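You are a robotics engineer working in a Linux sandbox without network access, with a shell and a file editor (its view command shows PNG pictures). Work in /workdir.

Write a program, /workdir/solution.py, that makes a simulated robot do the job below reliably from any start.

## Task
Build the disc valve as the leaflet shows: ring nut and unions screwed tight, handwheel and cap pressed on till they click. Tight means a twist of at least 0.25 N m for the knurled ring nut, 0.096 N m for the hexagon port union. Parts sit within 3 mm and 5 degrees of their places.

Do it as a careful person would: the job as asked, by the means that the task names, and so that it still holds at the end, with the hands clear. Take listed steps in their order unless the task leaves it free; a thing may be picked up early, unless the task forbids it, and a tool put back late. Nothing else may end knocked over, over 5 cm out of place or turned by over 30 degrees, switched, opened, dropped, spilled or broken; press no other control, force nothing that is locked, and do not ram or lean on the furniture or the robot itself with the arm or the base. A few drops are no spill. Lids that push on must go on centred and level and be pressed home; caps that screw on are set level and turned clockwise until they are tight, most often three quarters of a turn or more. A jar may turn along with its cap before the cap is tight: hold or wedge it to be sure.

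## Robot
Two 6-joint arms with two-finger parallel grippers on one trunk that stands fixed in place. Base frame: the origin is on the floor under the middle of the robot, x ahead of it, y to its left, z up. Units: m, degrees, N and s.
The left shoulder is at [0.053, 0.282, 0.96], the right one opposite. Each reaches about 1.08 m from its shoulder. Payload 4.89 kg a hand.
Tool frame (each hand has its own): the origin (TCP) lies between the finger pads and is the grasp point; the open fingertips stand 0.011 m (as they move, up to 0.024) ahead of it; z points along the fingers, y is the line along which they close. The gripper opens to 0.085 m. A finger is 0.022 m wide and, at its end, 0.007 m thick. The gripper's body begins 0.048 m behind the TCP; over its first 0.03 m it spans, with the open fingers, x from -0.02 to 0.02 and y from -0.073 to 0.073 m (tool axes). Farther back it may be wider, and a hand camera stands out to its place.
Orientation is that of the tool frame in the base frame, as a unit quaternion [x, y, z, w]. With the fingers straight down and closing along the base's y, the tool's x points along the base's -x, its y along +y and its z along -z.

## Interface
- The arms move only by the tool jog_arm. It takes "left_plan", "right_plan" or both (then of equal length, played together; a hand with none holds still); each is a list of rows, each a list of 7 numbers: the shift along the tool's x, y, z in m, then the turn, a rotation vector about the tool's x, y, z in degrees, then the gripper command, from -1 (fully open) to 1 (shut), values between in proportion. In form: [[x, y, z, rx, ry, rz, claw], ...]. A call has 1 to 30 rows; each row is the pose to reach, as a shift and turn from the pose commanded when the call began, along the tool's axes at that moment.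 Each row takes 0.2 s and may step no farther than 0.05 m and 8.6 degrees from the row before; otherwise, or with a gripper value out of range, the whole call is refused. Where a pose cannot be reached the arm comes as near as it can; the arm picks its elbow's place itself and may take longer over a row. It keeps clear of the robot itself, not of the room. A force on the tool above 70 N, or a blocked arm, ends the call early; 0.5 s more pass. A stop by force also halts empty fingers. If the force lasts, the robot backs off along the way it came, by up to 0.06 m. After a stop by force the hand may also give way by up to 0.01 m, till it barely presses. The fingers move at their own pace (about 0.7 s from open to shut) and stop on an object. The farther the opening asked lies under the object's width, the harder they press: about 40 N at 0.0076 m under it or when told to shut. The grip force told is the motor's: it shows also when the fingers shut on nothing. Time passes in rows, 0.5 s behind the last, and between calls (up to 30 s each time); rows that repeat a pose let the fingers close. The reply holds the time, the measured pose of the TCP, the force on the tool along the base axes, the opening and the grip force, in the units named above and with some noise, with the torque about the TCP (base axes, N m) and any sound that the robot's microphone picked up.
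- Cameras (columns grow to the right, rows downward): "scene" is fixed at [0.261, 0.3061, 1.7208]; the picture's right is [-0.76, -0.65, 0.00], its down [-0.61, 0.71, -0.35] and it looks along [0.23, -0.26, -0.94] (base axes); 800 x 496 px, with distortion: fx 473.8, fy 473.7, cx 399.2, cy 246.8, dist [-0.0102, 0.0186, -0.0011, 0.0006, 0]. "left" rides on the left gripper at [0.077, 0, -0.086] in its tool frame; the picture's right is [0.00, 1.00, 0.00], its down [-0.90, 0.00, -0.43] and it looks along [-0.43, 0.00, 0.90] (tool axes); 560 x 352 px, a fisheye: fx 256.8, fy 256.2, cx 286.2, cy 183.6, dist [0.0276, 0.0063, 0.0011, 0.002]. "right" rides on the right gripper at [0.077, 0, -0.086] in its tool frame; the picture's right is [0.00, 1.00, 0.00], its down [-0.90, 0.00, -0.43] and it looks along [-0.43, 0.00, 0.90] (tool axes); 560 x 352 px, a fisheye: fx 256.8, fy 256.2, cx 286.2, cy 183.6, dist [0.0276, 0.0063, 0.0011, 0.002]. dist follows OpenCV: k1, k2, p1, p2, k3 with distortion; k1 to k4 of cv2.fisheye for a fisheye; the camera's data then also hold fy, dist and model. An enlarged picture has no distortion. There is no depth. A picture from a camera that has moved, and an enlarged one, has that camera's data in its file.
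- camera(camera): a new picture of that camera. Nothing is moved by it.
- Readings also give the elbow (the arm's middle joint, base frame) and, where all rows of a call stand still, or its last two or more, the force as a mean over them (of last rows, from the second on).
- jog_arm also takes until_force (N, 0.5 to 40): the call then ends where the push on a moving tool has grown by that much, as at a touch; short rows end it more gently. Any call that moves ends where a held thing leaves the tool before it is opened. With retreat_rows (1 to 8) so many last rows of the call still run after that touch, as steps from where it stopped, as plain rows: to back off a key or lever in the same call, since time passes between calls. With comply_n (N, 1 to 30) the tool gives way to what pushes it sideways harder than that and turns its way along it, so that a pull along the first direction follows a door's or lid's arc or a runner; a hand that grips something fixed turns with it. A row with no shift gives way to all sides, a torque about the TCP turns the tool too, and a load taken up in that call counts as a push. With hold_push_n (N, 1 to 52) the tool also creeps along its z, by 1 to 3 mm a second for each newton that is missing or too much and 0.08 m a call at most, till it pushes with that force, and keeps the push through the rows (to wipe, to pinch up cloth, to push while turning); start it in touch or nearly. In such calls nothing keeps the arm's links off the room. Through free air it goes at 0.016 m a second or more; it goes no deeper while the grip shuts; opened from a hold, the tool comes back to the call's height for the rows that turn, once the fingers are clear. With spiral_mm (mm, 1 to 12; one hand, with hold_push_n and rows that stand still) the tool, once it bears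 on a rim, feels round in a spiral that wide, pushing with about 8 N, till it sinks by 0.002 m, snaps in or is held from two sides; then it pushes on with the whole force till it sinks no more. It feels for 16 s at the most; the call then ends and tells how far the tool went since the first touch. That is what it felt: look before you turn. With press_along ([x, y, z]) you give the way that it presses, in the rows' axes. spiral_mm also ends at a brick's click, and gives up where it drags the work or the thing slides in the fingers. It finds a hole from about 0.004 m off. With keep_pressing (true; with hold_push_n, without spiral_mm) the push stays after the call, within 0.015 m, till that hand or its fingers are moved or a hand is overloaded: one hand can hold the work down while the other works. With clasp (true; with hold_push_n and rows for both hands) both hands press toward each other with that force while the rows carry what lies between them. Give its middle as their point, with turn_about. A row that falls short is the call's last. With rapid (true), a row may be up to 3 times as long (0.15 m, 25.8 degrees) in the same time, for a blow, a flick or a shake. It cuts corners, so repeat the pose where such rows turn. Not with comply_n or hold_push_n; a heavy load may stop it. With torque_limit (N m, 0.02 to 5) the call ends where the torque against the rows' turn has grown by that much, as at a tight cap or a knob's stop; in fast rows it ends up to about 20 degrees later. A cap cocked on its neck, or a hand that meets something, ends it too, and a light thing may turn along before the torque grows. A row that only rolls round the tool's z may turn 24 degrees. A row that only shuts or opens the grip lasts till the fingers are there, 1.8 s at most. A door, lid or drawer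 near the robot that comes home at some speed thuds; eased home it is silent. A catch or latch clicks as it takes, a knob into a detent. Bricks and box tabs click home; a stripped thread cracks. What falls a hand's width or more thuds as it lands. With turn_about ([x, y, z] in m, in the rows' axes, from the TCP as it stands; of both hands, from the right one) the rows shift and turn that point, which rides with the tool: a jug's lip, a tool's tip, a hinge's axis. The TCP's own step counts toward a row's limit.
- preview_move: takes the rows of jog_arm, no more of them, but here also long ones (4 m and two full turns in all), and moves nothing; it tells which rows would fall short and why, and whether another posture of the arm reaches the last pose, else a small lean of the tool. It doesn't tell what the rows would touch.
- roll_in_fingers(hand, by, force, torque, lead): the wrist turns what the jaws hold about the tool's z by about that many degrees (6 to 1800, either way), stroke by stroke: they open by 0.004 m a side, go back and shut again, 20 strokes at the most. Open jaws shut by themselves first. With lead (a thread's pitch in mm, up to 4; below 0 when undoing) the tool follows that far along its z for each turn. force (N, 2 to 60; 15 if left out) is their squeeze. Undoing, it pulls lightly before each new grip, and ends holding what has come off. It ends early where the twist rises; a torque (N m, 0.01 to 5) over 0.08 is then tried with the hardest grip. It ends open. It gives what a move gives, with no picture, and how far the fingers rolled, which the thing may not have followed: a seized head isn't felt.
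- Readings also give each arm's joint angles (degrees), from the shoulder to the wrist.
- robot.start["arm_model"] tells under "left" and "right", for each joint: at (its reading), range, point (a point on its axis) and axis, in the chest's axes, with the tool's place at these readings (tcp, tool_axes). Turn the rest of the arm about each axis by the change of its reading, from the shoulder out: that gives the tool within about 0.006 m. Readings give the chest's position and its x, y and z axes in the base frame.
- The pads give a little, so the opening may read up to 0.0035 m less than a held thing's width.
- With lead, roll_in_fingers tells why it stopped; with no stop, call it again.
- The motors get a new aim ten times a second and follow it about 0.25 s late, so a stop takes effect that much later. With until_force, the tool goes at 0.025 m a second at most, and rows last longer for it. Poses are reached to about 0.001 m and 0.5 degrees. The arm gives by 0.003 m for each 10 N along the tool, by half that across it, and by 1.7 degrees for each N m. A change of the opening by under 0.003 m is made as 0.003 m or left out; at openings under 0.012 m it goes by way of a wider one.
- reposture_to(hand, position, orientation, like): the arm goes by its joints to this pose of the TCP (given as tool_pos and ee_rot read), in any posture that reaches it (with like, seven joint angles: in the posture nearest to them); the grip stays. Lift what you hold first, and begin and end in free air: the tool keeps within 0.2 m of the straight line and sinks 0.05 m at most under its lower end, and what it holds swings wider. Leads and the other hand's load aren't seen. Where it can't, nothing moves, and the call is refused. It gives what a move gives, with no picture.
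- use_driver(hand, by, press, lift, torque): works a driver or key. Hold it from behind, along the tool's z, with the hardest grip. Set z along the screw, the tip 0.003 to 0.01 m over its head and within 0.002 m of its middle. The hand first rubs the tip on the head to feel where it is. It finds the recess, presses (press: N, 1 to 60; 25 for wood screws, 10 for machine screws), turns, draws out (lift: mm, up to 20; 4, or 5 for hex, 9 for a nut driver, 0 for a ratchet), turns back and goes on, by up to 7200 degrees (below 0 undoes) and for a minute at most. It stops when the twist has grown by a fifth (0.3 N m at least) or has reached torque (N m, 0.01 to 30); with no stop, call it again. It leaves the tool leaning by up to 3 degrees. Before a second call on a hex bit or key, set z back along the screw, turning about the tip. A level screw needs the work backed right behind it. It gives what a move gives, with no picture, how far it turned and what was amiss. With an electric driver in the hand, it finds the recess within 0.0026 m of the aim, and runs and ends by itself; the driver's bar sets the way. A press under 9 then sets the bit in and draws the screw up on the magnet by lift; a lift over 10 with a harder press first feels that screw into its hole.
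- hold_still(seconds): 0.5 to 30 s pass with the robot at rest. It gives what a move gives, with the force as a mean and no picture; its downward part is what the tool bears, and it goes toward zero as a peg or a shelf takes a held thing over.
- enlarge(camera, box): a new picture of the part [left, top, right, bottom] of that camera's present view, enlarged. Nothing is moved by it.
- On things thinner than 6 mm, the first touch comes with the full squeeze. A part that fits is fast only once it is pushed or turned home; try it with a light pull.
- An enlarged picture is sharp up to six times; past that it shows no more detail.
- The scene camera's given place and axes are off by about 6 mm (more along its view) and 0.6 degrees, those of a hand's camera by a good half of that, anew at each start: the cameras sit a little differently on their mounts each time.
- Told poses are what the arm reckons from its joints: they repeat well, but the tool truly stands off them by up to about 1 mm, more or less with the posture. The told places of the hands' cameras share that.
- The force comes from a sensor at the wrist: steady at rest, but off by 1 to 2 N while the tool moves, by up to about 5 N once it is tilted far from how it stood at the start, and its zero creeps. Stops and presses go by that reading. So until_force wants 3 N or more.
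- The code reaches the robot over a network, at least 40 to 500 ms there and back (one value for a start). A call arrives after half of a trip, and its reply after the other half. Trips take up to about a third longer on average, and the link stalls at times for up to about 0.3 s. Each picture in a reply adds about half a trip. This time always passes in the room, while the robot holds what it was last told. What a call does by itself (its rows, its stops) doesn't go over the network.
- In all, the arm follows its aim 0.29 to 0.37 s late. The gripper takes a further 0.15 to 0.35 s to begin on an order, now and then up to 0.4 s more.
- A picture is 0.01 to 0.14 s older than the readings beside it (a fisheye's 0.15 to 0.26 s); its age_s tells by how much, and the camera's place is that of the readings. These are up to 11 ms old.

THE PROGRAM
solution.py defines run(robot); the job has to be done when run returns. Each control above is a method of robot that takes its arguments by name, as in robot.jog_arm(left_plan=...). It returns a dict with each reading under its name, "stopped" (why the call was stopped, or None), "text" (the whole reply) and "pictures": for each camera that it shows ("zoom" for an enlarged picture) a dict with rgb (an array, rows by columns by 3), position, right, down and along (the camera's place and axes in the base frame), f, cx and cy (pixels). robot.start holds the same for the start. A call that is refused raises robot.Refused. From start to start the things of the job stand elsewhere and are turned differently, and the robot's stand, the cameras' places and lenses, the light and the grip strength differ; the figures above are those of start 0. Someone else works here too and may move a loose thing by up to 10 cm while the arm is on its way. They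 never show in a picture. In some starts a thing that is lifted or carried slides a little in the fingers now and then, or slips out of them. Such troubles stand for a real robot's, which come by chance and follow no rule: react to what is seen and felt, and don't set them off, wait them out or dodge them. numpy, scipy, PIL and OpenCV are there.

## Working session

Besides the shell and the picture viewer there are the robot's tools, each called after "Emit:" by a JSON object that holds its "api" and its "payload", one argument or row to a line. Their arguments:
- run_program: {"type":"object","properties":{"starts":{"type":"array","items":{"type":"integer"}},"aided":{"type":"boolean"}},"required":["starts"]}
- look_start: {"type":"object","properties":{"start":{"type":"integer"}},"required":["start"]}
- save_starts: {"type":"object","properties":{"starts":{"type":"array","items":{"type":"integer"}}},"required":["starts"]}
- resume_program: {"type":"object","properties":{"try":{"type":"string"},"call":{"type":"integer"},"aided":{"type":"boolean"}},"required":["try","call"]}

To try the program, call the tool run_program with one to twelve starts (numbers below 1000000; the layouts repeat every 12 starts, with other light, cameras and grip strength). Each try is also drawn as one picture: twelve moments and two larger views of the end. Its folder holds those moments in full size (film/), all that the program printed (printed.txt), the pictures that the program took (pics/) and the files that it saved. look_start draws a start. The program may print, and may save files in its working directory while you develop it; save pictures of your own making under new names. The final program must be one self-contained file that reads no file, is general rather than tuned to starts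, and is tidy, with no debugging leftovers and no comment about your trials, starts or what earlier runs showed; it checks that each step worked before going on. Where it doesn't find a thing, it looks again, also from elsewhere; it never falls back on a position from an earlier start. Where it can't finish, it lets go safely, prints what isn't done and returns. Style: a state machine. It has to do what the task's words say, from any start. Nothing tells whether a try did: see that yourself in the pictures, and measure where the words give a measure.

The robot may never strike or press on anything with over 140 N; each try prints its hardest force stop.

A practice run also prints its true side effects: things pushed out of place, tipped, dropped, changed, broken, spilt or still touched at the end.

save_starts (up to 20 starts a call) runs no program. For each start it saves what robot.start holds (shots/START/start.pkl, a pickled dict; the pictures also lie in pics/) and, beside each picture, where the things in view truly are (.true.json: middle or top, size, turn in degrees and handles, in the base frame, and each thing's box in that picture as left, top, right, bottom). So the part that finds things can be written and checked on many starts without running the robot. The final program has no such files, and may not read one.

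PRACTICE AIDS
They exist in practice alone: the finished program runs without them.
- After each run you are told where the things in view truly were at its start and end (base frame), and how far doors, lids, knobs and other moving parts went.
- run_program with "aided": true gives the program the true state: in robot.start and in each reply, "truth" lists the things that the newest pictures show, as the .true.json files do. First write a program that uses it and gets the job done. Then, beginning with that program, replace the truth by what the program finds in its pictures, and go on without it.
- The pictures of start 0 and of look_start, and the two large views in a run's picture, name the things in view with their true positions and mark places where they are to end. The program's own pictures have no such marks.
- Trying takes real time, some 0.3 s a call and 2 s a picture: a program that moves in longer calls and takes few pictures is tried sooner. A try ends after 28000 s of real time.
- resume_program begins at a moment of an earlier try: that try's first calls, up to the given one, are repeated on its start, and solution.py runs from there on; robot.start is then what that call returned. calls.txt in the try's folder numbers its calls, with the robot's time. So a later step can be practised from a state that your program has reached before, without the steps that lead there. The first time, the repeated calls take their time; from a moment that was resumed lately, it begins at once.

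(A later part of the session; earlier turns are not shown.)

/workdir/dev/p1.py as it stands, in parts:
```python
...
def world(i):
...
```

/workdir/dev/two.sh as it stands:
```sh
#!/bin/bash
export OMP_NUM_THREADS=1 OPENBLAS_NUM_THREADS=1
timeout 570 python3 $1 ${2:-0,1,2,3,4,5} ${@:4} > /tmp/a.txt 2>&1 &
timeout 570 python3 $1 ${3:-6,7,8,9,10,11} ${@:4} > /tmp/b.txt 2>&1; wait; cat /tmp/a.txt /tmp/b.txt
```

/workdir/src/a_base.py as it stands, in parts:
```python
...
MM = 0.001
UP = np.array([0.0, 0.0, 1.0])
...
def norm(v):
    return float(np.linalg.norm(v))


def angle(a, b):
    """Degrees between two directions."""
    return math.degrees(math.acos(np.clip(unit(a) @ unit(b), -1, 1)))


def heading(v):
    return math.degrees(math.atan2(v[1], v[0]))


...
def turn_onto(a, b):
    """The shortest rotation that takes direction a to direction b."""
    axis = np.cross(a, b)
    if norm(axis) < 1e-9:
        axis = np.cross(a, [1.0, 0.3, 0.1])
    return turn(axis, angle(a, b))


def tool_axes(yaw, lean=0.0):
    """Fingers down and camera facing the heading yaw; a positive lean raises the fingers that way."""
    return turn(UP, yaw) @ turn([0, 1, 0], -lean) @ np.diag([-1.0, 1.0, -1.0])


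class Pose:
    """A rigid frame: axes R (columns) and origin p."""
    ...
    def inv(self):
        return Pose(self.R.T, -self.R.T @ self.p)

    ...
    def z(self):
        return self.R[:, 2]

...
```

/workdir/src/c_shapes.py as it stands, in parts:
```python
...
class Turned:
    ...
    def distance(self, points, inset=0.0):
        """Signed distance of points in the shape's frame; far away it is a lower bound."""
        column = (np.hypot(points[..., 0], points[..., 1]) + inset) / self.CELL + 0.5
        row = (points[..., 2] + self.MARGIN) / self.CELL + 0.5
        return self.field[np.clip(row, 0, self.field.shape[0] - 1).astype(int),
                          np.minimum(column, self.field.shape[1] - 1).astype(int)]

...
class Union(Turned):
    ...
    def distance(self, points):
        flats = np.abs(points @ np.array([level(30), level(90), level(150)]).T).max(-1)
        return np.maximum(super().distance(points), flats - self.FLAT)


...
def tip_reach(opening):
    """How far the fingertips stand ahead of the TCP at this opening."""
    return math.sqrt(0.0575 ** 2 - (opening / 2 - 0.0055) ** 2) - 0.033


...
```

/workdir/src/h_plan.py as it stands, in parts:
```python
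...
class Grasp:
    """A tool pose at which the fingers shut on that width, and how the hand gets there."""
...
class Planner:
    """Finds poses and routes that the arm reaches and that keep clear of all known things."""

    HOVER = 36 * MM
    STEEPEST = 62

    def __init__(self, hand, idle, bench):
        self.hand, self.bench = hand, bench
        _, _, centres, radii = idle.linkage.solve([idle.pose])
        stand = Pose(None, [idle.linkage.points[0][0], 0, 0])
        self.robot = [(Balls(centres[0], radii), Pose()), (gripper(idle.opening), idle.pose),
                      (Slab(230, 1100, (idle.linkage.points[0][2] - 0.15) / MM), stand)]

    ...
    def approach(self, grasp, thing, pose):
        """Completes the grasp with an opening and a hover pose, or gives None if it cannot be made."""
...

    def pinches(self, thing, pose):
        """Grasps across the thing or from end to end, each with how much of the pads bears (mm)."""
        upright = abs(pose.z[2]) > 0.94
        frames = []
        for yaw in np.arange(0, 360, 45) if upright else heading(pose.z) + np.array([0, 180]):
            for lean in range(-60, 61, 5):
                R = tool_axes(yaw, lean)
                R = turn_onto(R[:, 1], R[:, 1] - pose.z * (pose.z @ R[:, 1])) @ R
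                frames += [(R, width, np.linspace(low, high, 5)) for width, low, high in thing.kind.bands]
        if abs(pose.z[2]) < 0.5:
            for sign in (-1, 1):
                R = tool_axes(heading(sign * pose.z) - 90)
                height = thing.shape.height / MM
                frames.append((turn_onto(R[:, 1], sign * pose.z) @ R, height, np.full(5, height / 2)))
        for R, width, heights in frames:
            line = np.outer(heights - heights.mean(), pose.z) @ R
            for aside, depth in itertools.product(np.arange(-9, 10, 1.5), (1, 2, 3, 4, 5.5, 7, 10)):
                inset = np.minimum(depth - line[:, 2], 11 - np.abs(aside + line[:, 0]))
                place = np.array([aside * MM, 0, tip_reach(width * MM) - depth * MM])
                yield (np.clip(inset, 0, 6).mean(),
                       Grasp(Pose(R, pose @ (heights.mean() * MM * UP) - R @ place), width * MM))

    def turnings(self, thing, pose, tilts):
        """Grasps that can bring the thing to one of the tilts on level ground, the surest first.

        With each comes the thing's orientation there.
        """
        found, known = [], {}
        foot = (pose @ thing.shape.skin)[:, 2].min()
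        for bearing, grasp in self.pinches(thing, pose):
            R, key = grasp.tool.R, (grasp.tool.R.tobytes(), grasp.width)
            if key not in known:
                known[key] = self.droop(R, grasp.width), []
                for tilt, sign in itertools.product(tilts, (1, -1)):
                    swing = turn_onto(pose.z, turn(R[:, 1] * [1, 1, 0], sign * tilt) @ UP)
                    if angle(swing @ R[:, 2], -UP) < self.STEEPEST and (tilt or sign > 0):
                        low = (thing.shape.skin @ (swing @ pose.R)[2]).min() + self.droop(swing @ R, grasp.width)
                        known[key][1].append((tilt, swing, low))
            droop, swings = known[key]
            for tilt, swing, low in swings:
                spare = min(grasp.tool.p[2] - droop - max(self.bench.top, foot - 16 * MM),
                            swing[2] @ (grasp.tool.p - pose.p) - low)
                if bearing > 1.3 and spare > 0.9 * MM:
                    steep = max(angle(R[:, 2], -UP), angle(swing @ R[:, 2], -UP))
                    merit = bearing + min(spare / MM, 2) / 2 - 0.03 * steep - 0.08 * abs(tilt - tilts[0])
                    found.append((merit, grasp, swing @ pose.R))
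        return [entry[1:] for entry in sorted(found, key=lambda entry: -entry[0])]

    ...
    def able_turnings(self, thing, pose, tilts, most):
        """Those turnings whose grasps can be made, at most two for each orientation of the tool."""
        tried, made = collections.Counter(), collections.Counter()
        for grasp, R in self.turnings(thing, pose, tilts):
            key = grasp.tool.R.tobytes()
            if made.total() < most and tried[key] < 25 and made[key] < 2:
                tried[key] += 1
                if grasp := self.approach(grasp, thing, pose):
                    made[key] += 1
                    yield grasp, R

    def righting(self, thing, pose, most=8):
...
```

```bash
cd /workdir; cat > dev/p2.py <<'E'
__name__='x'; exec(open('/workdir/dev/p1.py').read())
for i in map(int,sys.argv[1].split(',')):
    D,b,h,pl=world(i); S=[t for t in b.loose if t.kind is SMALL_BOARD][0]
    for t in b.loose:
        if t.kind is UNION:
            L=S.pose.inv@t.pose; print(i,(L@t.shape.middle)*1e3,heading(L.z),angle(L.z,UP),'gap',S.shape.distance(L@t.shape.skin).min()*1e3, 'near',[(KN[o.kind],round(norm(o.middle-t.middle)*1e3)) for o in b.loose if o is not t and norm(o.middle-t.middle)<.07])
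E
python3 dev/p2.py 0,3,4,5,6,9,10,11
```

```text
0 [106.4623 -61.6528   8.6981] 82.27648305203878 89.97757263181715 gap 27.08679733735963 near []
0 [-36.694  -38.6586   8.6986] -179.77424724099808 90.00344614945696 gap -1.1303237191523547 near [('small', 53)]
3 [ 41.3701 -44.0587   9.4623] 2.4820676414162235 90.02742769831048 gap 4.19681906687714 near [('small', 60)]
3 [-93.0972 -64.727    9.5267] -116.12825841937078 89.98779263151111 gap 22.56573153420487 near []
4 [ 60.1214 -46.4274   9.5828] 64.06860123211742 90.02523981349988 gap 1.8317209479894736 near [('cap', 58)]
4 [37.3298 55.023   9.5855] 166.19511934721282 89.96149037820143 gap 14.122137588853633 near [('small', 67), ('nut', 58)]
5 [ 18.8933 -47.7517   8.8403] -165.91487131843402 89.97623262527813 gap 6.883559753140103 near [('small', 51)]
5 [-131.4631  -14.3248    8.9032] -113.26991056372637 89.98940436810012 gap 38.16894067281859 near [('plug', 59)]
6 [-92.8805  10.8183   9.9568] 88.55713743209087 89.99004313463738 gap 1.013095575541509 near [('union', 53)]
6 [-135.6127  -20.5718    9.9371] -113.85597041324569 90.01655150082625 gap 42.30425806516243 near [('plug', 56), ('union', 53)]
9 [103.5166 114.6458   8.9808] 173.30686541622114 89.98204832044892 gap 77.31820436215331 near []
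9 [-55.8819  45.5155   9.0489] 109.57787746096464 90.00438470300975 gap 0.9147522424341019 near []
10 [-52.8922  41.3377   8.8127] -172.10982646737244 89.96941303859582 gap 1.2950806512061 near [('small', 67)]
10 [ 20.8651 -40.8594   8.8481] -15.485871738978338 90.01110740216821 gap -0.13347452793646686 near [('small', 46)]
11 [-16.2941 -44.4359   8.5747] -160.01256797497297 89.9768386527752 gap 3.2907352740771945 near [('small', 47), ('bearing', 51), ('union', 66)]
11 [-79.6316 -61.3529   8.6011] -9.780369684403242 90.02036833156252 gap 20.77827371109887 near [('cap', 58), ('union', 66)]
```

```bash
cd /workdir; python3 - <<'E'
p='src/h_plan.py'; s=open(p).read()
a=s.index("    def pinches("); b=s.index("    def turnings(")
s=s[:a]+'''    def pinches(self, thing, pose):
        """Grasps across the thing or from end to end, each with how well the pads bear on it (mm)."""
        spread, frames = np.linspace(-1, 1, 5)[:, None], []
        for yaw in np.arange(0, 360, 45) if abs(pose.z[2]) > 0.94 else heading(pose.z) + np.array([0, 180]):
            for lean in range(-55, 56, 5):
                R = tool_axes(yaw, lean)
                R = turn_onto(R[:, 1], R[:, 1] - pose.z * (pose.z @ R[:, 1])) @ R
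                frames += [(R, width, (low + high) / 2, spread * (high - low) / 2 * pose.z @ R)
                           for width, low, high in thing.kind.bands]
        for along in (pose.z, -pose.z) if abs(pose.z[2]) < 0.5 else ():
            R, height = tool_axes(heading(along) - 90), thing.shape.height / MM
            frames.append((turn_onto(R[:, 1], along) @ R, height, height / 2, spread * [5, 0, 0]))
        for R, width, height, line in frames:
            for aside, depth in itertools.product(np.arange(-12, 13, 1.5), (1, 2, 3, 4, 5.5, 7, 10)):
                inset = np.minimum(depth - line[:, 2], 11 - np.abs(aside + line[:, 0]))
                place = np.array([aside * MM, 0, tip_reach(width * MM) - depth * MM])
                yield (np.clip(inset, 0, 6).mean(),
                       Grasp(Pose(R, pose @ (height * MM * UP) - R @ place), width * MM))

'''+s[b:]
s=s.replace("tried[key] < 25 and ","").replace("                tried[key] += 1\n                if grasp := self.approach(grasp, thing, pose):\n                    made[key] += 1\n                    yield grasp, R\n","                if grasp := self.approach(grasp, thing, pose):\n                    made[key] += 1\n                    yield grasp, R\n").replace("tried, made = collections.Counter(), collections.Counter()","made = collections.Counter()")
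s=s.replace("STEEPEST = 62","STEEPEST = 57").replace("if bearing > 1.3 and","if bearing > 1.0 and")
open(p,'w').write(s)
E
dev/two.sh dev/p1.py
```

```text
0 union tilt 90: [w20+14 lean 50 x-4 d3.1 -> tilt 0 lean 40 101mm z16] [w13+14 lean 0 x0 d-5.5 fit] 0.2s
0 union tilt 90: [w27+14 lean 0 x-5 d7.0 -> tilt 90 lean 0 21mm z16] [w20+14 lean 35 x1 d2.9 -> tilt 0 lean 55 16mm z16] [w13+14 lean 0 x0 d-5.5 fit] 2.1s
1 bonnet tilt 114: [w29+14 lean 24 x-8 d5.5 -> tilt 114 lean 49 86mm z16] [w24+14 lean 45 x-8 d3.8 -> tilt 12 lean 57 21mm z16] [w24+14 lean 0 x0 d2.5 fit] 11.7s
1 union tilt 90: [w20+14 lean 40 x-3 d2.0 -> tilt 0 lean 50 81mm z16] [w13+14 lean 0 x0 d-5.5 fit] 0.5s
1 union tilt 90: [w20+14 lean 0 x-1 d7.0 -> tilt 90 lean 0 52mm z16] [w20+14 lean 45 x-3 d3.1 -> tilt 0 lean 45 11mm z16] [w13+14 lean 0 x0 d-5.5 fit] 1.5s
2 union tilt 90: [w20+14 lean 50 x-4 d3.1 -> tilt 0 lean 40 91mm z16] [w13+14 lean 0 x0 d-5.5 fit] 0.2s
2 union tilt 90: [w27+14 lean 0 x-0 d7.0 -> tilt 90 lean 0 62mm z16] [w20+14 lean 35 x1 d3.9 -> tilt 0 lean 55 21mm z16] [w13+14 lean 0 x0 d-5.5 fit] 1.5s
2 wheel tilt 26: [w42+14 lean 26 x-0 d3.5 fit] 0.1s
3 union tilt 90: [w27+14 lean 0 x-0 d7.0 -> tilt 90 lean 0 68mm z16] [w20+14 lean 45 x3 d4.1 -> tilt 0 lean 45 13mm z16] [w13+14 lean 0 x0 d-5.5 fit] 1.2s
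3 union tilt 90: [w20+14 lean 50 x-4 d3.1 -> tilt 0 lean 40 71mm z16] [w13+14 lean 0 x0 d-5.5 fit] 0.2s
4 nut tilt 21: [w54+14 lean 21 x-0 d4.1 fit] 0.0s
4 union tilt 90: [w20+7 lean 0 x-7 d5.5 -> tilt 90 lean 0 48mm z16] [w20+14 lean 50 x-2 d4.1 -> tilt 0 lean 40 16mm z16] [w13+14 lean 0 x0 d-5.5 fit] 1.7s
4 union tilt 90: [w27+14 lean 0 x0 d7.0 -> tilt 90 lean 0 39mm z0] [w20+14 lean 50 x-4 d3.1 -> tilt 0 lean 40 16mm z0] [w13+14 lean 0 x0 d-5.5 fit] 0.7s
5 union tilt 90: [w27+7 lean 0 x-1 d7.0 -> tilt 90 lean 0 31mm z16] [w20+14 lean 35 x1 d2.9 -> tilt 0 lean 55 39mm z16] [w13+14 lean 0 x0 d-5.5 fit] 3.3s
5 union tilt 90: [w27+14 lean 0 x-0 d7.0 -> tilt 90 lean 0 14mm z0] [w20+14 lean 40 x-3 d3.0 -> tilt 0 lean 50 94mm z16] [w13+14 lean 0 x0 d-5.5 fit] 0.9s
6 union tilt 90: [w27+14 lean 0 x-1 d7.0 -> tilt 90 lean 0 47mm z16] [w20+14 lean 35 x-0 d3.9 -> tilt 0 lean 55 16mm z16] [w13+14 lean 0 x0 d-5.5 fit] 1.4s
6 union tilt 90: [w20+14 lean 50 x-4 d3.1 -> tilt 0 lean 40 9mm z0] [w13+14 lean 0 x0 d-5.5 fit] 0.2s
7 seat tilt 43: [w36+14 lean 5 x4 d7.0 -> tilt 24 lean 14 38mm z0] [w36+14 lean 0 x0 d0.5 fit] 0.5s
7 union tilt 90: [w20+14 lean 50 x-4 d3.1 -> tilt 0 lean 40 82mm z16] [w13+14 lean 0 x0 d-5.5 fit] 0.2s
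7 union tilt 90: [w20+14 lean 50 x-4 d3.1 -> tilt 0 lean 40 40mm z0] [w13+14 lean 0 x0 d-5.5 fit] 0.2s
8 union tilt 90: [w20+14 lean 50 x-4 d3.1 -> tilt 0 lean 40 11mm z0] [w13+14 lean 0 x0 d-5.5 fit] 0.2s
8 union tilt 90: [w20+14 lean 35 x1 d1.9 -> tilt 0 lean 55 126mm z16] [w13+14 lean 0 x0 d-5.5 fit] 0.2s
9 nut tilt 20: [w54+14 lean 20 x-0 d4.1 fit] 0.0s
9 union tilt 90: [w27+14 lean 0 x0 d7.0 -> tilt 90 lean 0 66mm z0] [w20+14 lean 40 x-3 d3.0 -> tilt 0 lean 50 77mm z16] [w13+14 lean 0 x0 d-5.5 fit] 0.8s
9 union tilt 90: [w20+14 lean 0 x6 d5.5 -> tilt 90 lean 0 53mm z16] [w20+14 lean 45 x-3 d3.1 -> tilt 0 lean 45 9mm z16] [w13+14 lean 0 x0 d-5.5 fit] 2.4s
10 union tilt 90: [w27+14 lean 0 x5 d7.0 -> tilt 90 lean 0 48mm z16] [w20+14 lean 55 x-4 d4.2 -> tilt 0 lean 35 10mm z16] [w13+14 lean 0 x0 d-5.5 fit] 1.5s
10 union tilt 90: [w27+14 lean 0 x10 d5.5 -> tilt 90 lean 0 45mm z16] [w20+14 lean 45 x-3 d3.1 -> tilt 0 lean 45 10mm z16] [w13+14 lean 0 x0 d-5.5 fit] 2.3s
11 union tilt 90: [w27+10 lean 0 x-9 d5.5 -> tilt 90 lean 0 28mm z16] [w20+14 lean 45 x-3 d3.1 -> tilt 0 lean 45 16mm z16] [w13+14 lean 0 x0 d-5.5 fit] 3.6s
11 union tilt 90: [w20+10 lean 50 x-4 d3.1 -> tilt 0 lean 40 72mm z16] [w13+14 lean 0 x0 d-5.5 fit] 0.2s
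```

```bash
cd /workdir && wc -l src/*.py
```

```text
  122 src/a_base.py
   78 src/b_kin.py
  291 src/c_shapes.py
  274 src/d_vision.py
   76 src/e_parts.py
  142 src/f_hand.py
  147 src/g_bench.py
  254 src/h_plan.py
 1384 total
```

```bash
cd /workdir && cat src/a_base.py src/b_kin.py
```

```text
"""Builds the disc valve of the leaflet with one hand and its camera."""
import collections
import dataclasses
import functools
import itertools
import math
import re

import cv2
import numpy as np
from scipy import ndimage, optimize
from scipy.spatial.transform import Rotation

MM = 0.001
UP = np.array([0.0, 0.0, 1.0])


class Trouble(Exception):
    """A step did not go as planned; the state machine decides what follows."""


def require(condition, complaint):
    if not condition:
        raise Trouble(complaint)


# ---------------------------------------------------------------- geometry

def unit(v):
    v = np.asarray(v, float)
    return v / np.maximum(np.linalg.norm(v, axis=-1, keepdims=True), 1e-12)


def norm(v):
    return float(np.linalg.norm(v))


def angle(a, b):
    """Degrees between two directions."""
    return math.degrees(math.acos(np.clip(unit(a) @ unit(b), -1, 1)))


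def heading(v):
    return math.degrees(math.atan2(v[1], v[0]))


def level(degrees):
    """The horizontal unit vector with this heading."""
    return np.array([math.cos(math.radians(degrees)), math.sin(math.radians(degrees)), 0.0])


def wrap(degrees, period=360.0):
    return (degrees + period / 2) % period - period / 2


def turn(axis, degrees):
    return Rotation.from_rotvec(unit(axis) * degrees, degrees=True).as_matrix()


def turn_onto(a, b):
    """The shortest rotation that takes direction a to direction b."""
    axis = np.cross(a, b)
    if norm(axis) < 1e-9:
        axis = np.cross(a, [1.0, 0.3, 0.1])
    return turn(axis, angle(a, b))


def tool_axes(yaw, lean=0.0):
    """Fingers down and camera facing the heading yaw; a positive lean raises the fingers that way."""
    return turn(UP, yaw) @ turn([0, 1, 0], -lean) @ np.diag([-1.0, 1.0, -1.0])


class Pose:
    """A rigid frame: axes R (columns) and origin p."""

    def __init__(self, R=None, p=None):
        self.R = np.eye(3) if R is None else np.array(R, float)
        self.p = np.zeros(3) if p is None else np.array(p, float)

    def __matmul__(self, other):
        if isinstance(other, Pose):
            return Pose(self.R @ other.R, self.R @ other.p + self.p)
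        return np.asarray(other, float) @ self.R.T + self.p

    @property
    def inv(self):
        return Pose(self.R.T, -self.R.T @ self.p)

    @property
    def z(self):
        return self.R[:, 2]

    def shifted(self, by):
        return Pose(self.R, self.p + by)

    def at_height(self, z):
        return Pose(self.R, [*self.p[:2], z])

    def turned(self, R, about):
        return Pose(R @ self.R, about + R @ (self.p - about))

    def nudged(self, step):
        """Shifted by step[:3] and turned about its origin by the rotation vector step[3:] (radians)."""
        return Pose(Rotation.from_rotvec(step[3:]).as_matrix() @ self.R, self.p + step[:3])

    def gap(self, other):
        """Distance and angle (degrees) to another pose."""
        return norm(other.p - self.p), math.degrees(Rotation.from_matrix(self.R.T @ other.R).magnitude())

    def line_to(self, other, step, step_degrees, laps=0):
        """Poses on the straight way to another pose, that one included, with extra laps about z."""
        local = self.R.T @ other.R
        swing = turn_onto(UP, local[:, 2])
        roll = heading((swing.T @ local)[:, 0]) + 360 * laps
        swing = Rotation.from_matrix(swing).as_rotvec(degrees=True)
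        count = max(1, math.ceil(norm(other.p - self.p) / step),
                    math.ceil(math.hypot(norm(swing), roll) / step_degrees))
        shares = np.arange(1, count + 1) / count
        turns = (Rotation.from_rotvec(np.outer(shares, swing), degrees=True)
                 * Rotation.from_rotvec(np.outer(shares, UP * roll), degrees=True)).as_matrix()
        return [Pose(self.R @ R, self.p + s * (other.p - self.p)) for s, R in zip(shares, turns)]


# ---------------------------------------------------------------- the robot's shape

def signed_angle(a, b, axis):
    """Degrees from a to b about the axis; a and b are square to it."""
    return np.degrees(np.arctan2(np.sum(np.cross(a, b) * axis, -1), np.sum(a * b, -1)))


class Linkage:
    """Closed-form inverse kinematics of one arm, in the posture that it has at the start."""

    def __init__(self, start, side):
        model = start["arm_model"][side]
        used = [k for k, axis in enumerate(model["axis"]) if norm(axis) > 0.5]
        chest = Pose(np.array(start["chest axes"]).T, start["chest position"])
        self.used = used
        self.home = np.array(model["at"])[used]
        self.limits = np.array(model["range"])[used]
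        self.axes = unit(np.array(model["axis"])[used] @ chest.R.T)
        self.points = chest @ np.array(model["point"])[used]
        tool = chest @ Pose(np.array(model["tool_axes"]).T, model["tcp"])
        a, p = self.axes, self.points
        wrist = p[5] + a[5] * ((p[4] - p[5]) @ a[5])
        self.tool_length = (tool.p - wrist) @ tool.z
        self.roll_sign = np.sign(a[5] @ tool.z)
        self.roll_home = signed_angle(a[4], tool.R[:, 0], a[5])
        self.wrist_link = (wrist - p[4]) @ a[4]
        self.wrist_sign = np.sign(a[4] @ np.cross(a[1], tool.z))
        self.bend_home = signed_angle(a[1], tool.z, a[4])
        self.offsets = (p[[1, 2, 4]] - p[0]) @ a[1]
        flat = lambda v: v - a[1] * (v @ a[1])
        self.upper, self.fore = flat(p[2] - p[1]), flat(p[3] - p[2])

    def solve(self, poses):
        """Joint angles, margin to the limits (degrees; below 0: out of reach) and link spheres."""
        a, base = self.axes, self.points[0]
        tcp, R = np.array([q.p for q in poses]), np.array([q.R for q in poses])
        z = R[:, :, 2]
        wrist = tcp - self.tool_length * z
        radial = np.hypot(*(wrist - base)[:, :2].T)
        bearing = (np.arctan2(*(wrist - base)[:, 1::-1].T)
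                   - np.arcsin(np.clip(self.offsets[2] / radial, -1, 1)))
        ahead = np.stack([np.cos(bearing), np.sin(bearing), 0 * bearing], 1)
        side = np.cross(UP, ahead)
        fifth = self.wrist_sign * unit(np.cross(side, z))
        knuckle = wrist - self.wrist_link * fifth
        x, height = np.sum((knuckle - base) * ahead, 1), (knuckle - base)[:, 2]
        span, l1, l2 = np.hypot(x, height), norm(self.upper), norm(self.fore)
        spread = np.arccos(np.clip((span ** 2 + l1 ** 2 - l2 ** 2) / (2 * span * l1), -1, 1))
        fold = np.arccos(np.clip((span ** 2 - l1 ** 2 - l2 ** 2) / (2 * l1 * l2), -1, 1))
        pitch = np.arctan2(x, height) - spread
        along = lambda t: np.sin(t)[:, None] * ahead + np.cos(t)[:, None] * UP
        upper, fore = l1 * along(pitch), l2 * along(pitch + fold)
        flip = np.sign(a[3] @ a[1])
        change = np.stack([
            signed_angle(a[1], side, a[0]),
            signed_angle(UP, upper, side) - signed_angle(UP, self.upper, a[1]),
            np.degrees(fold) - signed_angle(self.upper, self.fore, a[1]),
            flip * (signed_angle(fore, fifth, side) - signed_angle(self.fore, a[4], a[1])),
            signed_angle(side, z, fifth) - self.bend_home,
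            signed_angle(fifth, R[:, :, 0], self.roll_sign * z) - self.roll_home], 1)
        middle = self.limits.mean(1)
        joints = middle + wrap(self.home + change - middle)
        margin = np.minimum(joints - self.limits[:, 0], self.limits[:, 1] - joints).min(1)
        straight = np.degrees(np.arcsin(np.clip(np.linalg.norm(np.cross(side, z), axis=1), 0, 1)))
        margin = np.minimum.reduce([margin, straight - 12, np.degrees(fold) - 15,
                                    500 * (radial - abs(self.offsets[2]) - 0.05)])
        shoulder = base + self.offsets[0] * side
        elbow = base + self.offsets[1] * side + upper
        outward = -np.sign(self.offsets[2]) * side
        links = [(shoulder, shoulder + upper, 0.062, 8), (shoulder + upper, elbow, 0.068, 3),
                 (elbow, elbow + fore, 0.048, 10), (elbow + fore + 0.02 * outward, knuckle, 0.05, 4),
                 (knuckle - 0.02 * np.sign(self.wrist_link) * fifth, wrist, 0.05, 4),
                 (wrist - 0.02 * z, wrist + 0.07 * z, 0.046, 4)]
        centres = np.stack([p + s * (q - p) for p, q, _, n in links for s in np.linspace(0, 1, n)], 1)
        radii = np.concatenate([[r] * n for _, _, r, n in links])
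        return joints, margin, centres, radii
```

```bash
cd /workdir && cat src/c_shapes.py
```

```text
# ---------------------------------------------------------------- shapes
# Every shape has a middle, a size (the radius of a ball round it), a signed distance to its
# surface, and the edges that a camera sees of it. Dimensions are given in mm.

def box_depth(points, half):
    """Signed distance to a box round the origin: below 0 inside."""
    q = np.abs(points) - half
    return np.linalg.norm(np.maximum(q, 0), axis=-1) + np.minimum(q.max(-1), 0)


def polyline(corners, spacing):
    """Points and tangents spread along a polyline."""
    corners = np.asarray(corners, float)
    legs = np.diff(corners, axis=0)
    ends = np.concatenate([[0], np.cumsum(np.linalg.norm(legs, axis=1))])
    count = max(2, round(ends[-1] / spacing))
    at = (np.arange(count) + 0.5) * ends[-1] / count
    leg = np.searchsorted(ends, at) - 1
    tangents = unit(legs[leg])
    return corners[leg] + tangents * (at - ends[leg])[:, None], tangents


def circle(radius, z, spacing, x=0.0, y=0.0):
    t = np.linspace(0, 2 * np.pi, max(12, round(2 * np.pi * radius / spacing)), endpoint=False)
    return (np.stack([x + radius * np.cos(t), y + radius * np.sin(t), z + 0 * t], 1),
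            np.stack([-np.sin(t), np.cos(t), 0 * t], 1))


def rectangle(x, y, z, spacing, rounded=0.0):
    """The straight sides of a level rectangle with these half sizes."""
    sides = [([rounded - x, s * y, z], [x - rounded, s * y, z]) for s in (-1, 1)]
    sides += [([s * x, rounded - y, z], [s * x, y - rounded, z]) for s in (-1, 1)]
    return join(polyline(side, spacing) for side in sides)


def join(curves):
    return tuple(np.concatenate(column) for column in zip(*curves))


class Turned:
    """A solid of revolution about z, from the (radius, height) corners of its section."""

    CELL, MARGIN = 0.2 * MM, 40 * MM
    period = 0.0

    def __init__(self, section, spacing=1.6, smooth=()):
        self.section = np.array(section, float) * MM
        self.spacing = spacing * MM
        self.radius, self.height = self.section.max(0)
        self.middle = np.array([0, 0, self.height / 2])
        self.size = math.hypot(self.radius, self.height / 2)
        rims = [circle(r, z, self.spacing) for r, z in self.section if r > 0]
        self.creases = join(circle(r, z, self.spacing) for k, (r, z) in enumerate(self.section)
                            if r > 0 and k not in smooth)
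        pairs = list(zip(self.section, np.roll(self.section, -1, 0)))
        self.walls = [(a[0], polyline([a[1] * UP, b[1] * UP], self.spacing)[0])
                      for a, b in pairs if a[0] == b[0] > 0 and b[1] - a[1] > 3 * MM]
        self.skin = join(rims)[0][::3]
        mask = np.zeros(self.cells(self.section.max(0) + self.MARGIN).astype(int)[::-1], np.uint8)
        cv2.fillPoly(mask, [np.round(self.cells(self.section) * 16).astype(np.int32)], 1, shift=4)
        self.field = (ndimage.distance_transform_edt(1 - mask) - ndimage.distance_transform_edt(mask)
                      + 0.5 + 0.5 * mask) * self.CELL

    def cells(self, radius_height):
        return (radius_height + [0, self.MARGIN]) / self.CELL

    def distance(self, points, inset=0.0):
        """Signed distance of points in the shape's frame; far away it is a lower bound."""
        column = (np.hypot(points[..., 0], points[..., 1]) + inset) / self.CELL + 0.5
        row = (points[..., 2] + self.MARGIN) / self.CELL + 0.5
        return self.field[np.clip(row, 0, self.field.shape[0] - 1).astype(int),
                          np.minimum(column, self.field.shape[1] - 1).astype(int)]

    def edges(self, eye):
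        """Points and tangents of the creases, and of the walls' outlines as seen from the eye."""
        curves = [self.creases]
        for radius, spine in self.walls:
            if radius < math.hypot(eye[0], eye[1]):
                spread = math.degrees(math.acos(radius / math.hypot(eye[0], eye[1])))
                for sign in (-1, 1):
                    foot = radius * level(heading(eye) + sign * spread)
                    curves.append((foot + spine, np.tile(UP, (len(spine), 1))))
        return join(curves)


class Union(Turned):
    """The port union: short thread below the hexagon, long thread above it, corners on x."""

    period, yaw_step = 60.0, 30.0
    FLAT, CORNER = 8.5 * MM, 9.8 * MM

    def __init__(self):
        super().__init__([(4, 0), (5.7, 0), (6.3, 0.6), (6.3, 5.3), (5.6, 5.8), (5.6, 7), (8.5, 7),
                          (9.8, 7.7), (9.8, 16.3), (8.5, 17), (6.3, 17), (6.3, 26.5), (5.7, 27),
                          (4, 27), (3.5, 26.5), (3.5, 0.5)], 1.0, smooth=(2, 3, 4, 6, 7, 8, 9, 10))
        self.walls = [wall for wall in self.walls if wall[0] < self.FLAT]
        curves = [self.creases]
        across = np.linspace(-1, 1, 7)[:, None]
        for k in range(6):
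            corner, out = self.CORNER * level(60 * k), level(60 * k + 30)
            curves.append(polyline([corner + 7.7 * MM * UP, corner + 16.3 * MM * UP], self.spacing))
            side = self.FLAT * out + across * np.cross(UP, out) * self.CORNER / 2
            curves += [polyline(side + (z + sag * across ** 2) * MM * UP, self.spacing)
                       for z, sag in ((7, 0.7), (17, -0.7))]
        self.creases = join(curves)
        self.skin = self.skin[self.distance(self.skin) < 0.5 * MM]

    def distance(self, points):
        flats = np.abs(points @ np.array([level(30), level(90), level(150)]).T).max(-1)
        return np.maximum(super().distance(points), flats - self.FLAT)


class Handwheel(Turned):
    """A drum with twelve lobes, a recess on top and a hole through it."""

    period, yaw_step = 30.0, 10.0

    def __init__(self):
        super().__init__([(5.6, 0), (21.4, 0), (22, 0.7), (22, 18.3), (21.4, 19), (10.95, 19),
                          (10.15, 18.2), (10.15, 13), (4.6, 13), (4.6, 1)], smooth=(1, 2, 3, 4))
        t = np.linspace(0, 2 * np.pi, 289)
        rim = (self.radius - self.dent(t))[:, None] * np.stack([np.cos(t), np.sin(t), 0 * t], 1)
        self.creases = join([self.creases] + [polyline(rim + z * MM * UP, self.spacing) for z in (0.7, 18.3)])
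        self.walls = []

    @staticmethod
    def dent(t):
        return 1.27 * MM * (1 - np.cos(12 * t))

    def distance(self, points):
        outer = np.hypot(points[..., 0], points[..., 1]) > 15 * MM
        return super().distance(points, outer * self.dent(np.arctan2(points[..., 1], points[..., 0])))


class Slab:
    """A box that stands on the plane z = 0, with rings and holes (x, y, radius) on its top."""

    period, yaw_step = 360.0, 4.0

    def __init__(self, length, width, height, rings=(), holes=()):
        self.half = np.array([length, width, height]) * MM / 2
        self.height, self.size = height * MM, norm(self.half)
        self.middle = self.half * UP
        self.holes = np.reshape(holes, (-1, 3)) * MM
        outline = [rectangle(*self.half[:2], z, 4 * MM, 5 * MM) for z in (0, self.height)]
        self.skin = join(outline)[0]
        self.creases = join(outline + [circle(r * MM, self.height, 4 * MM, x * MM, y * MM)
                                       for x, y, r in (*rings, *holes)])

    def distance(self, points):
        depth = box_depth(points - self.middle, self.half)
        for x, y, radius in self.holes:
            depth = np.maximum(depth, radius - np.hypot(points[..., 0] - x, points[..., 1] - y))
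        return depth

    def edges(self, eye):
        return self.creases


class Case(Slab):
    """The gauge case: a block with two pockets, and an open tray behind it."""

    TRAY, TRAY_HALF = np.array([0, 30, 30]) * MM, np.array([90, 90, 24]) * MM

    def __init__(self):
        super().__init__(192, 252, 26, holes=((-41.7, -93, 11), (22, -93, 25)))
        points, tangents = rectangle(*self.TRAY_HALF[:2], self.height, 4 * MM)
        self.creases = join([self.creases, (points + self.TRAY * [1, 1, 0], tangents)])

    def distance(self, points):
        return np.maximum(super().distance(points), -box_depth(points - self.TRAY, self.TRAY_HALF))


class Body(Slab):
    """The valve body: a block with a threaded collar round its bore and a port at each end."""

    period, PORT = 180.0, 54 * MM

    def __init__(self):
        super().__init__(132, 50, 24)
        self.collar = Turned([(0, 0), (22.9, 0), (22.9, 24), (22.9, 37.3), (22.1, 38), (19.45, 38),
                              (18.25, 36.8), (18.25, 23.4), (18.25, 16), (0, 16)], 2.0, smooth=(1, 2))
        self.collar.walls = self.collar.walls[1:]
        sides = [(65.4, 24.4, 24), (66, 25, 23.4), (66, 25, 0.6)]
        curves = [rectangle(*np.array(side) * MM, 2.5 * MM, 5 * MM) for side in sides]
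        curves += [circle(r * MM, z * MM, 1.6 * MM, x) for r, z in ((7.4, 24), (6.63, 23.2))
                   for x in (-self.PORT, self.PORT)]
        self.creases = join(curves)

    def distance(self, points):
        x, y, z = np.moveaxis(points, -1, 0)
        holes = np.minimum(np.hypot(x, y) - 20 * MM,
                           np.maximum(np.hypot(np.abs(x) - self.PORT, y) - 6.63 * MM, 14 * MM - z))
        block = np.maximum(super().distance(points) + 0.3 * MM, -holes)
        return np.minimum(block, self.collar.distance(points))

    def edges(self, eye):
        return join([self.creases, self.collar.edges(eye)])


class Leaflet:
    """The card that leans back from its foot on the x axis, and the room behind it."""

    period, yaw_step, middle, size, height = 360.0, 2.0, np.array([0.1, 0.0, 0.0]), 0.5, 0.265
    CARD = Pose(turn([1, 0, 0], 60))

    def __init__(self):
        spacing = 8 * MM
        outline = polyline(np.array([[-210, 90, 0], [-210, 0, 0], [210, 0, 0], [210, 90, 0]]) * MM, 2 * spacing)
        panels = [polyline(np.array(line) * MM, 2 * spacing)
                  for line in ([[-200, 94.5, 0], [200, 94.5, 0]], [[51, 7, 0], [51, 94, 0]])]
        plan, tangents = join([rectangle(68.7 * MM, 25.8 * MM, 0, spacing), circle(27.5 * MM, 0, spacing),
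                               circle(12.2 * MM, 0, spacing)])
        points, tangents = join([outline, *panels, (plan + [126.7 * MM, 45.3 * MM, 0], tangents)])
        self.creases = self.CARD @ points, self.CARD @ tangents
        self.skin = self.CARD @ (np.array([[x, y, 0] for x in (-210, 210) for y in (0, 306)]) * MM)

    def distance(self, points):
        x, y, z = np.moveaxis(points, -1, 0)
        return np.maximum.reduce([points @ self.CARD.z, np.abs(x) - 0.21, z - 0.265, y - 0.2])

    def edges(self, eye):
        return self.creases


class Balls:
    """The links of an arm that stands still."""

    def __init__(self, centres, radii):
        self.centres, self.radii = centres, radii
        self.middle = centres.mean(0)
        self.size = (np.linalg.norm(centres - self.middle, axis=1) + radii).max()

    def distance(self, points):
        return (np.linalg.norm(points[..., None, :] - self.centres, axis=-1) - self.radii).min(-1)


def tip_reach(opening):
    """How far the fingertips stand ahead of the TCP at this opening."""
    return math.sqrt(0.0575 ** 2 - (opening / 2 - 0.0055) ** 2) - 0.033


class Gripper:
    """The hand at one opening, as boxes in the tool frame.

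    skin holds points on their faces, and margins how much room each of these points wants.
    """

    middle, size = np.array([0.02, 0, -0.07]), 0.12

    def __init__(self, opening):
        g, t = opening / 2 / MM, tip_reach(opening) / MM
        swing = math.atan2(t + 33, g - 5.5) - math.atan2(44, 37) - 0.13
        crank = (30.6 + 32 * math.cos(swing), -83.5 + 32 * math.sin(swing))
        finger = [((g + 3.75, t), (g + 3.75, t - 40), 22, 7.5, 4, 0),
                  ((g + 11, t - 6.5), (g + 11, t - 45), 22, 7, 6, 0),
                  ((g + 1, t - 47), (g + 32, t - 51), 30, 14, 8, 1),
                  ((g + 7.5, t - 44.5), (13, -82), 40, 14, 10, 2),
                  ((g + 25.5, t - 47), (crank[0] + 2, crank[1] - 7), 27, 15, 9, 2),
                  ((30.6, -83.5), crank, 27, 18, 12, 3)]
        self.boxes, self.skin, self.margins = [], np.zeros((0, 3)), np.zeros(0)
        for start, end, width, thickness, spacing, margin in finger:
            for mirror in (-1, 1):
                a, b = (np.array([0, mirror * y, z]) for y, z in (start, end))
                self.add(turn_onto(UP, a - b), (a + b) / 2, [width, thickness, norm(a - b)], spacing, margin)
        for centre, sizes, tilt in (((0, 0, -70), (34, 50, 44), 0), ((0, 0, -128), (76, 80, 80), 0),
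                                    ((-45, 0, -102), (22, 34, 46), 0), ((81, 0, -99), (26, 30, 30), -25.5),
                                    ((54, 0, -114), (40, 20, 10), -25.5)):
            self.add(turn([0, 1, 0], tilt), np.array(centre), sizes, 12, 5)

    def add(self, R, centre, sizes, spacing, margin):
        frame, half = Pose(R, centre * MM), np.array(sizes) * MM / 2
        lines = [np.linspace(-1, 1, math.ceil(size / spacing) + 1) for size in sizes]
        grid = np.stack(np.meshgrid(*lines), -1).reshape(-1, 3)
        points = frame @ (grid[np.abs(grid).max(1) == 1] * half)
        self.boxes.append((frame.inv, half))
        self.skin = np.vstack([self.skin, points])
        self.margins = np.append(self.margins, np.full(len(points), margin * MM))

    def distance(self, points):
        return np.min([box_depth(inverse @ points, half) for inverse, half in self.boxes], axis=0)


@functools.lru_cache(maxsize=None)
def gripper_of(half_millimetres):
    return Gripper(half_millimetres * MM / 2)


def gripper(opening):
    return gripper_of(round(2 * opening / MM))
```

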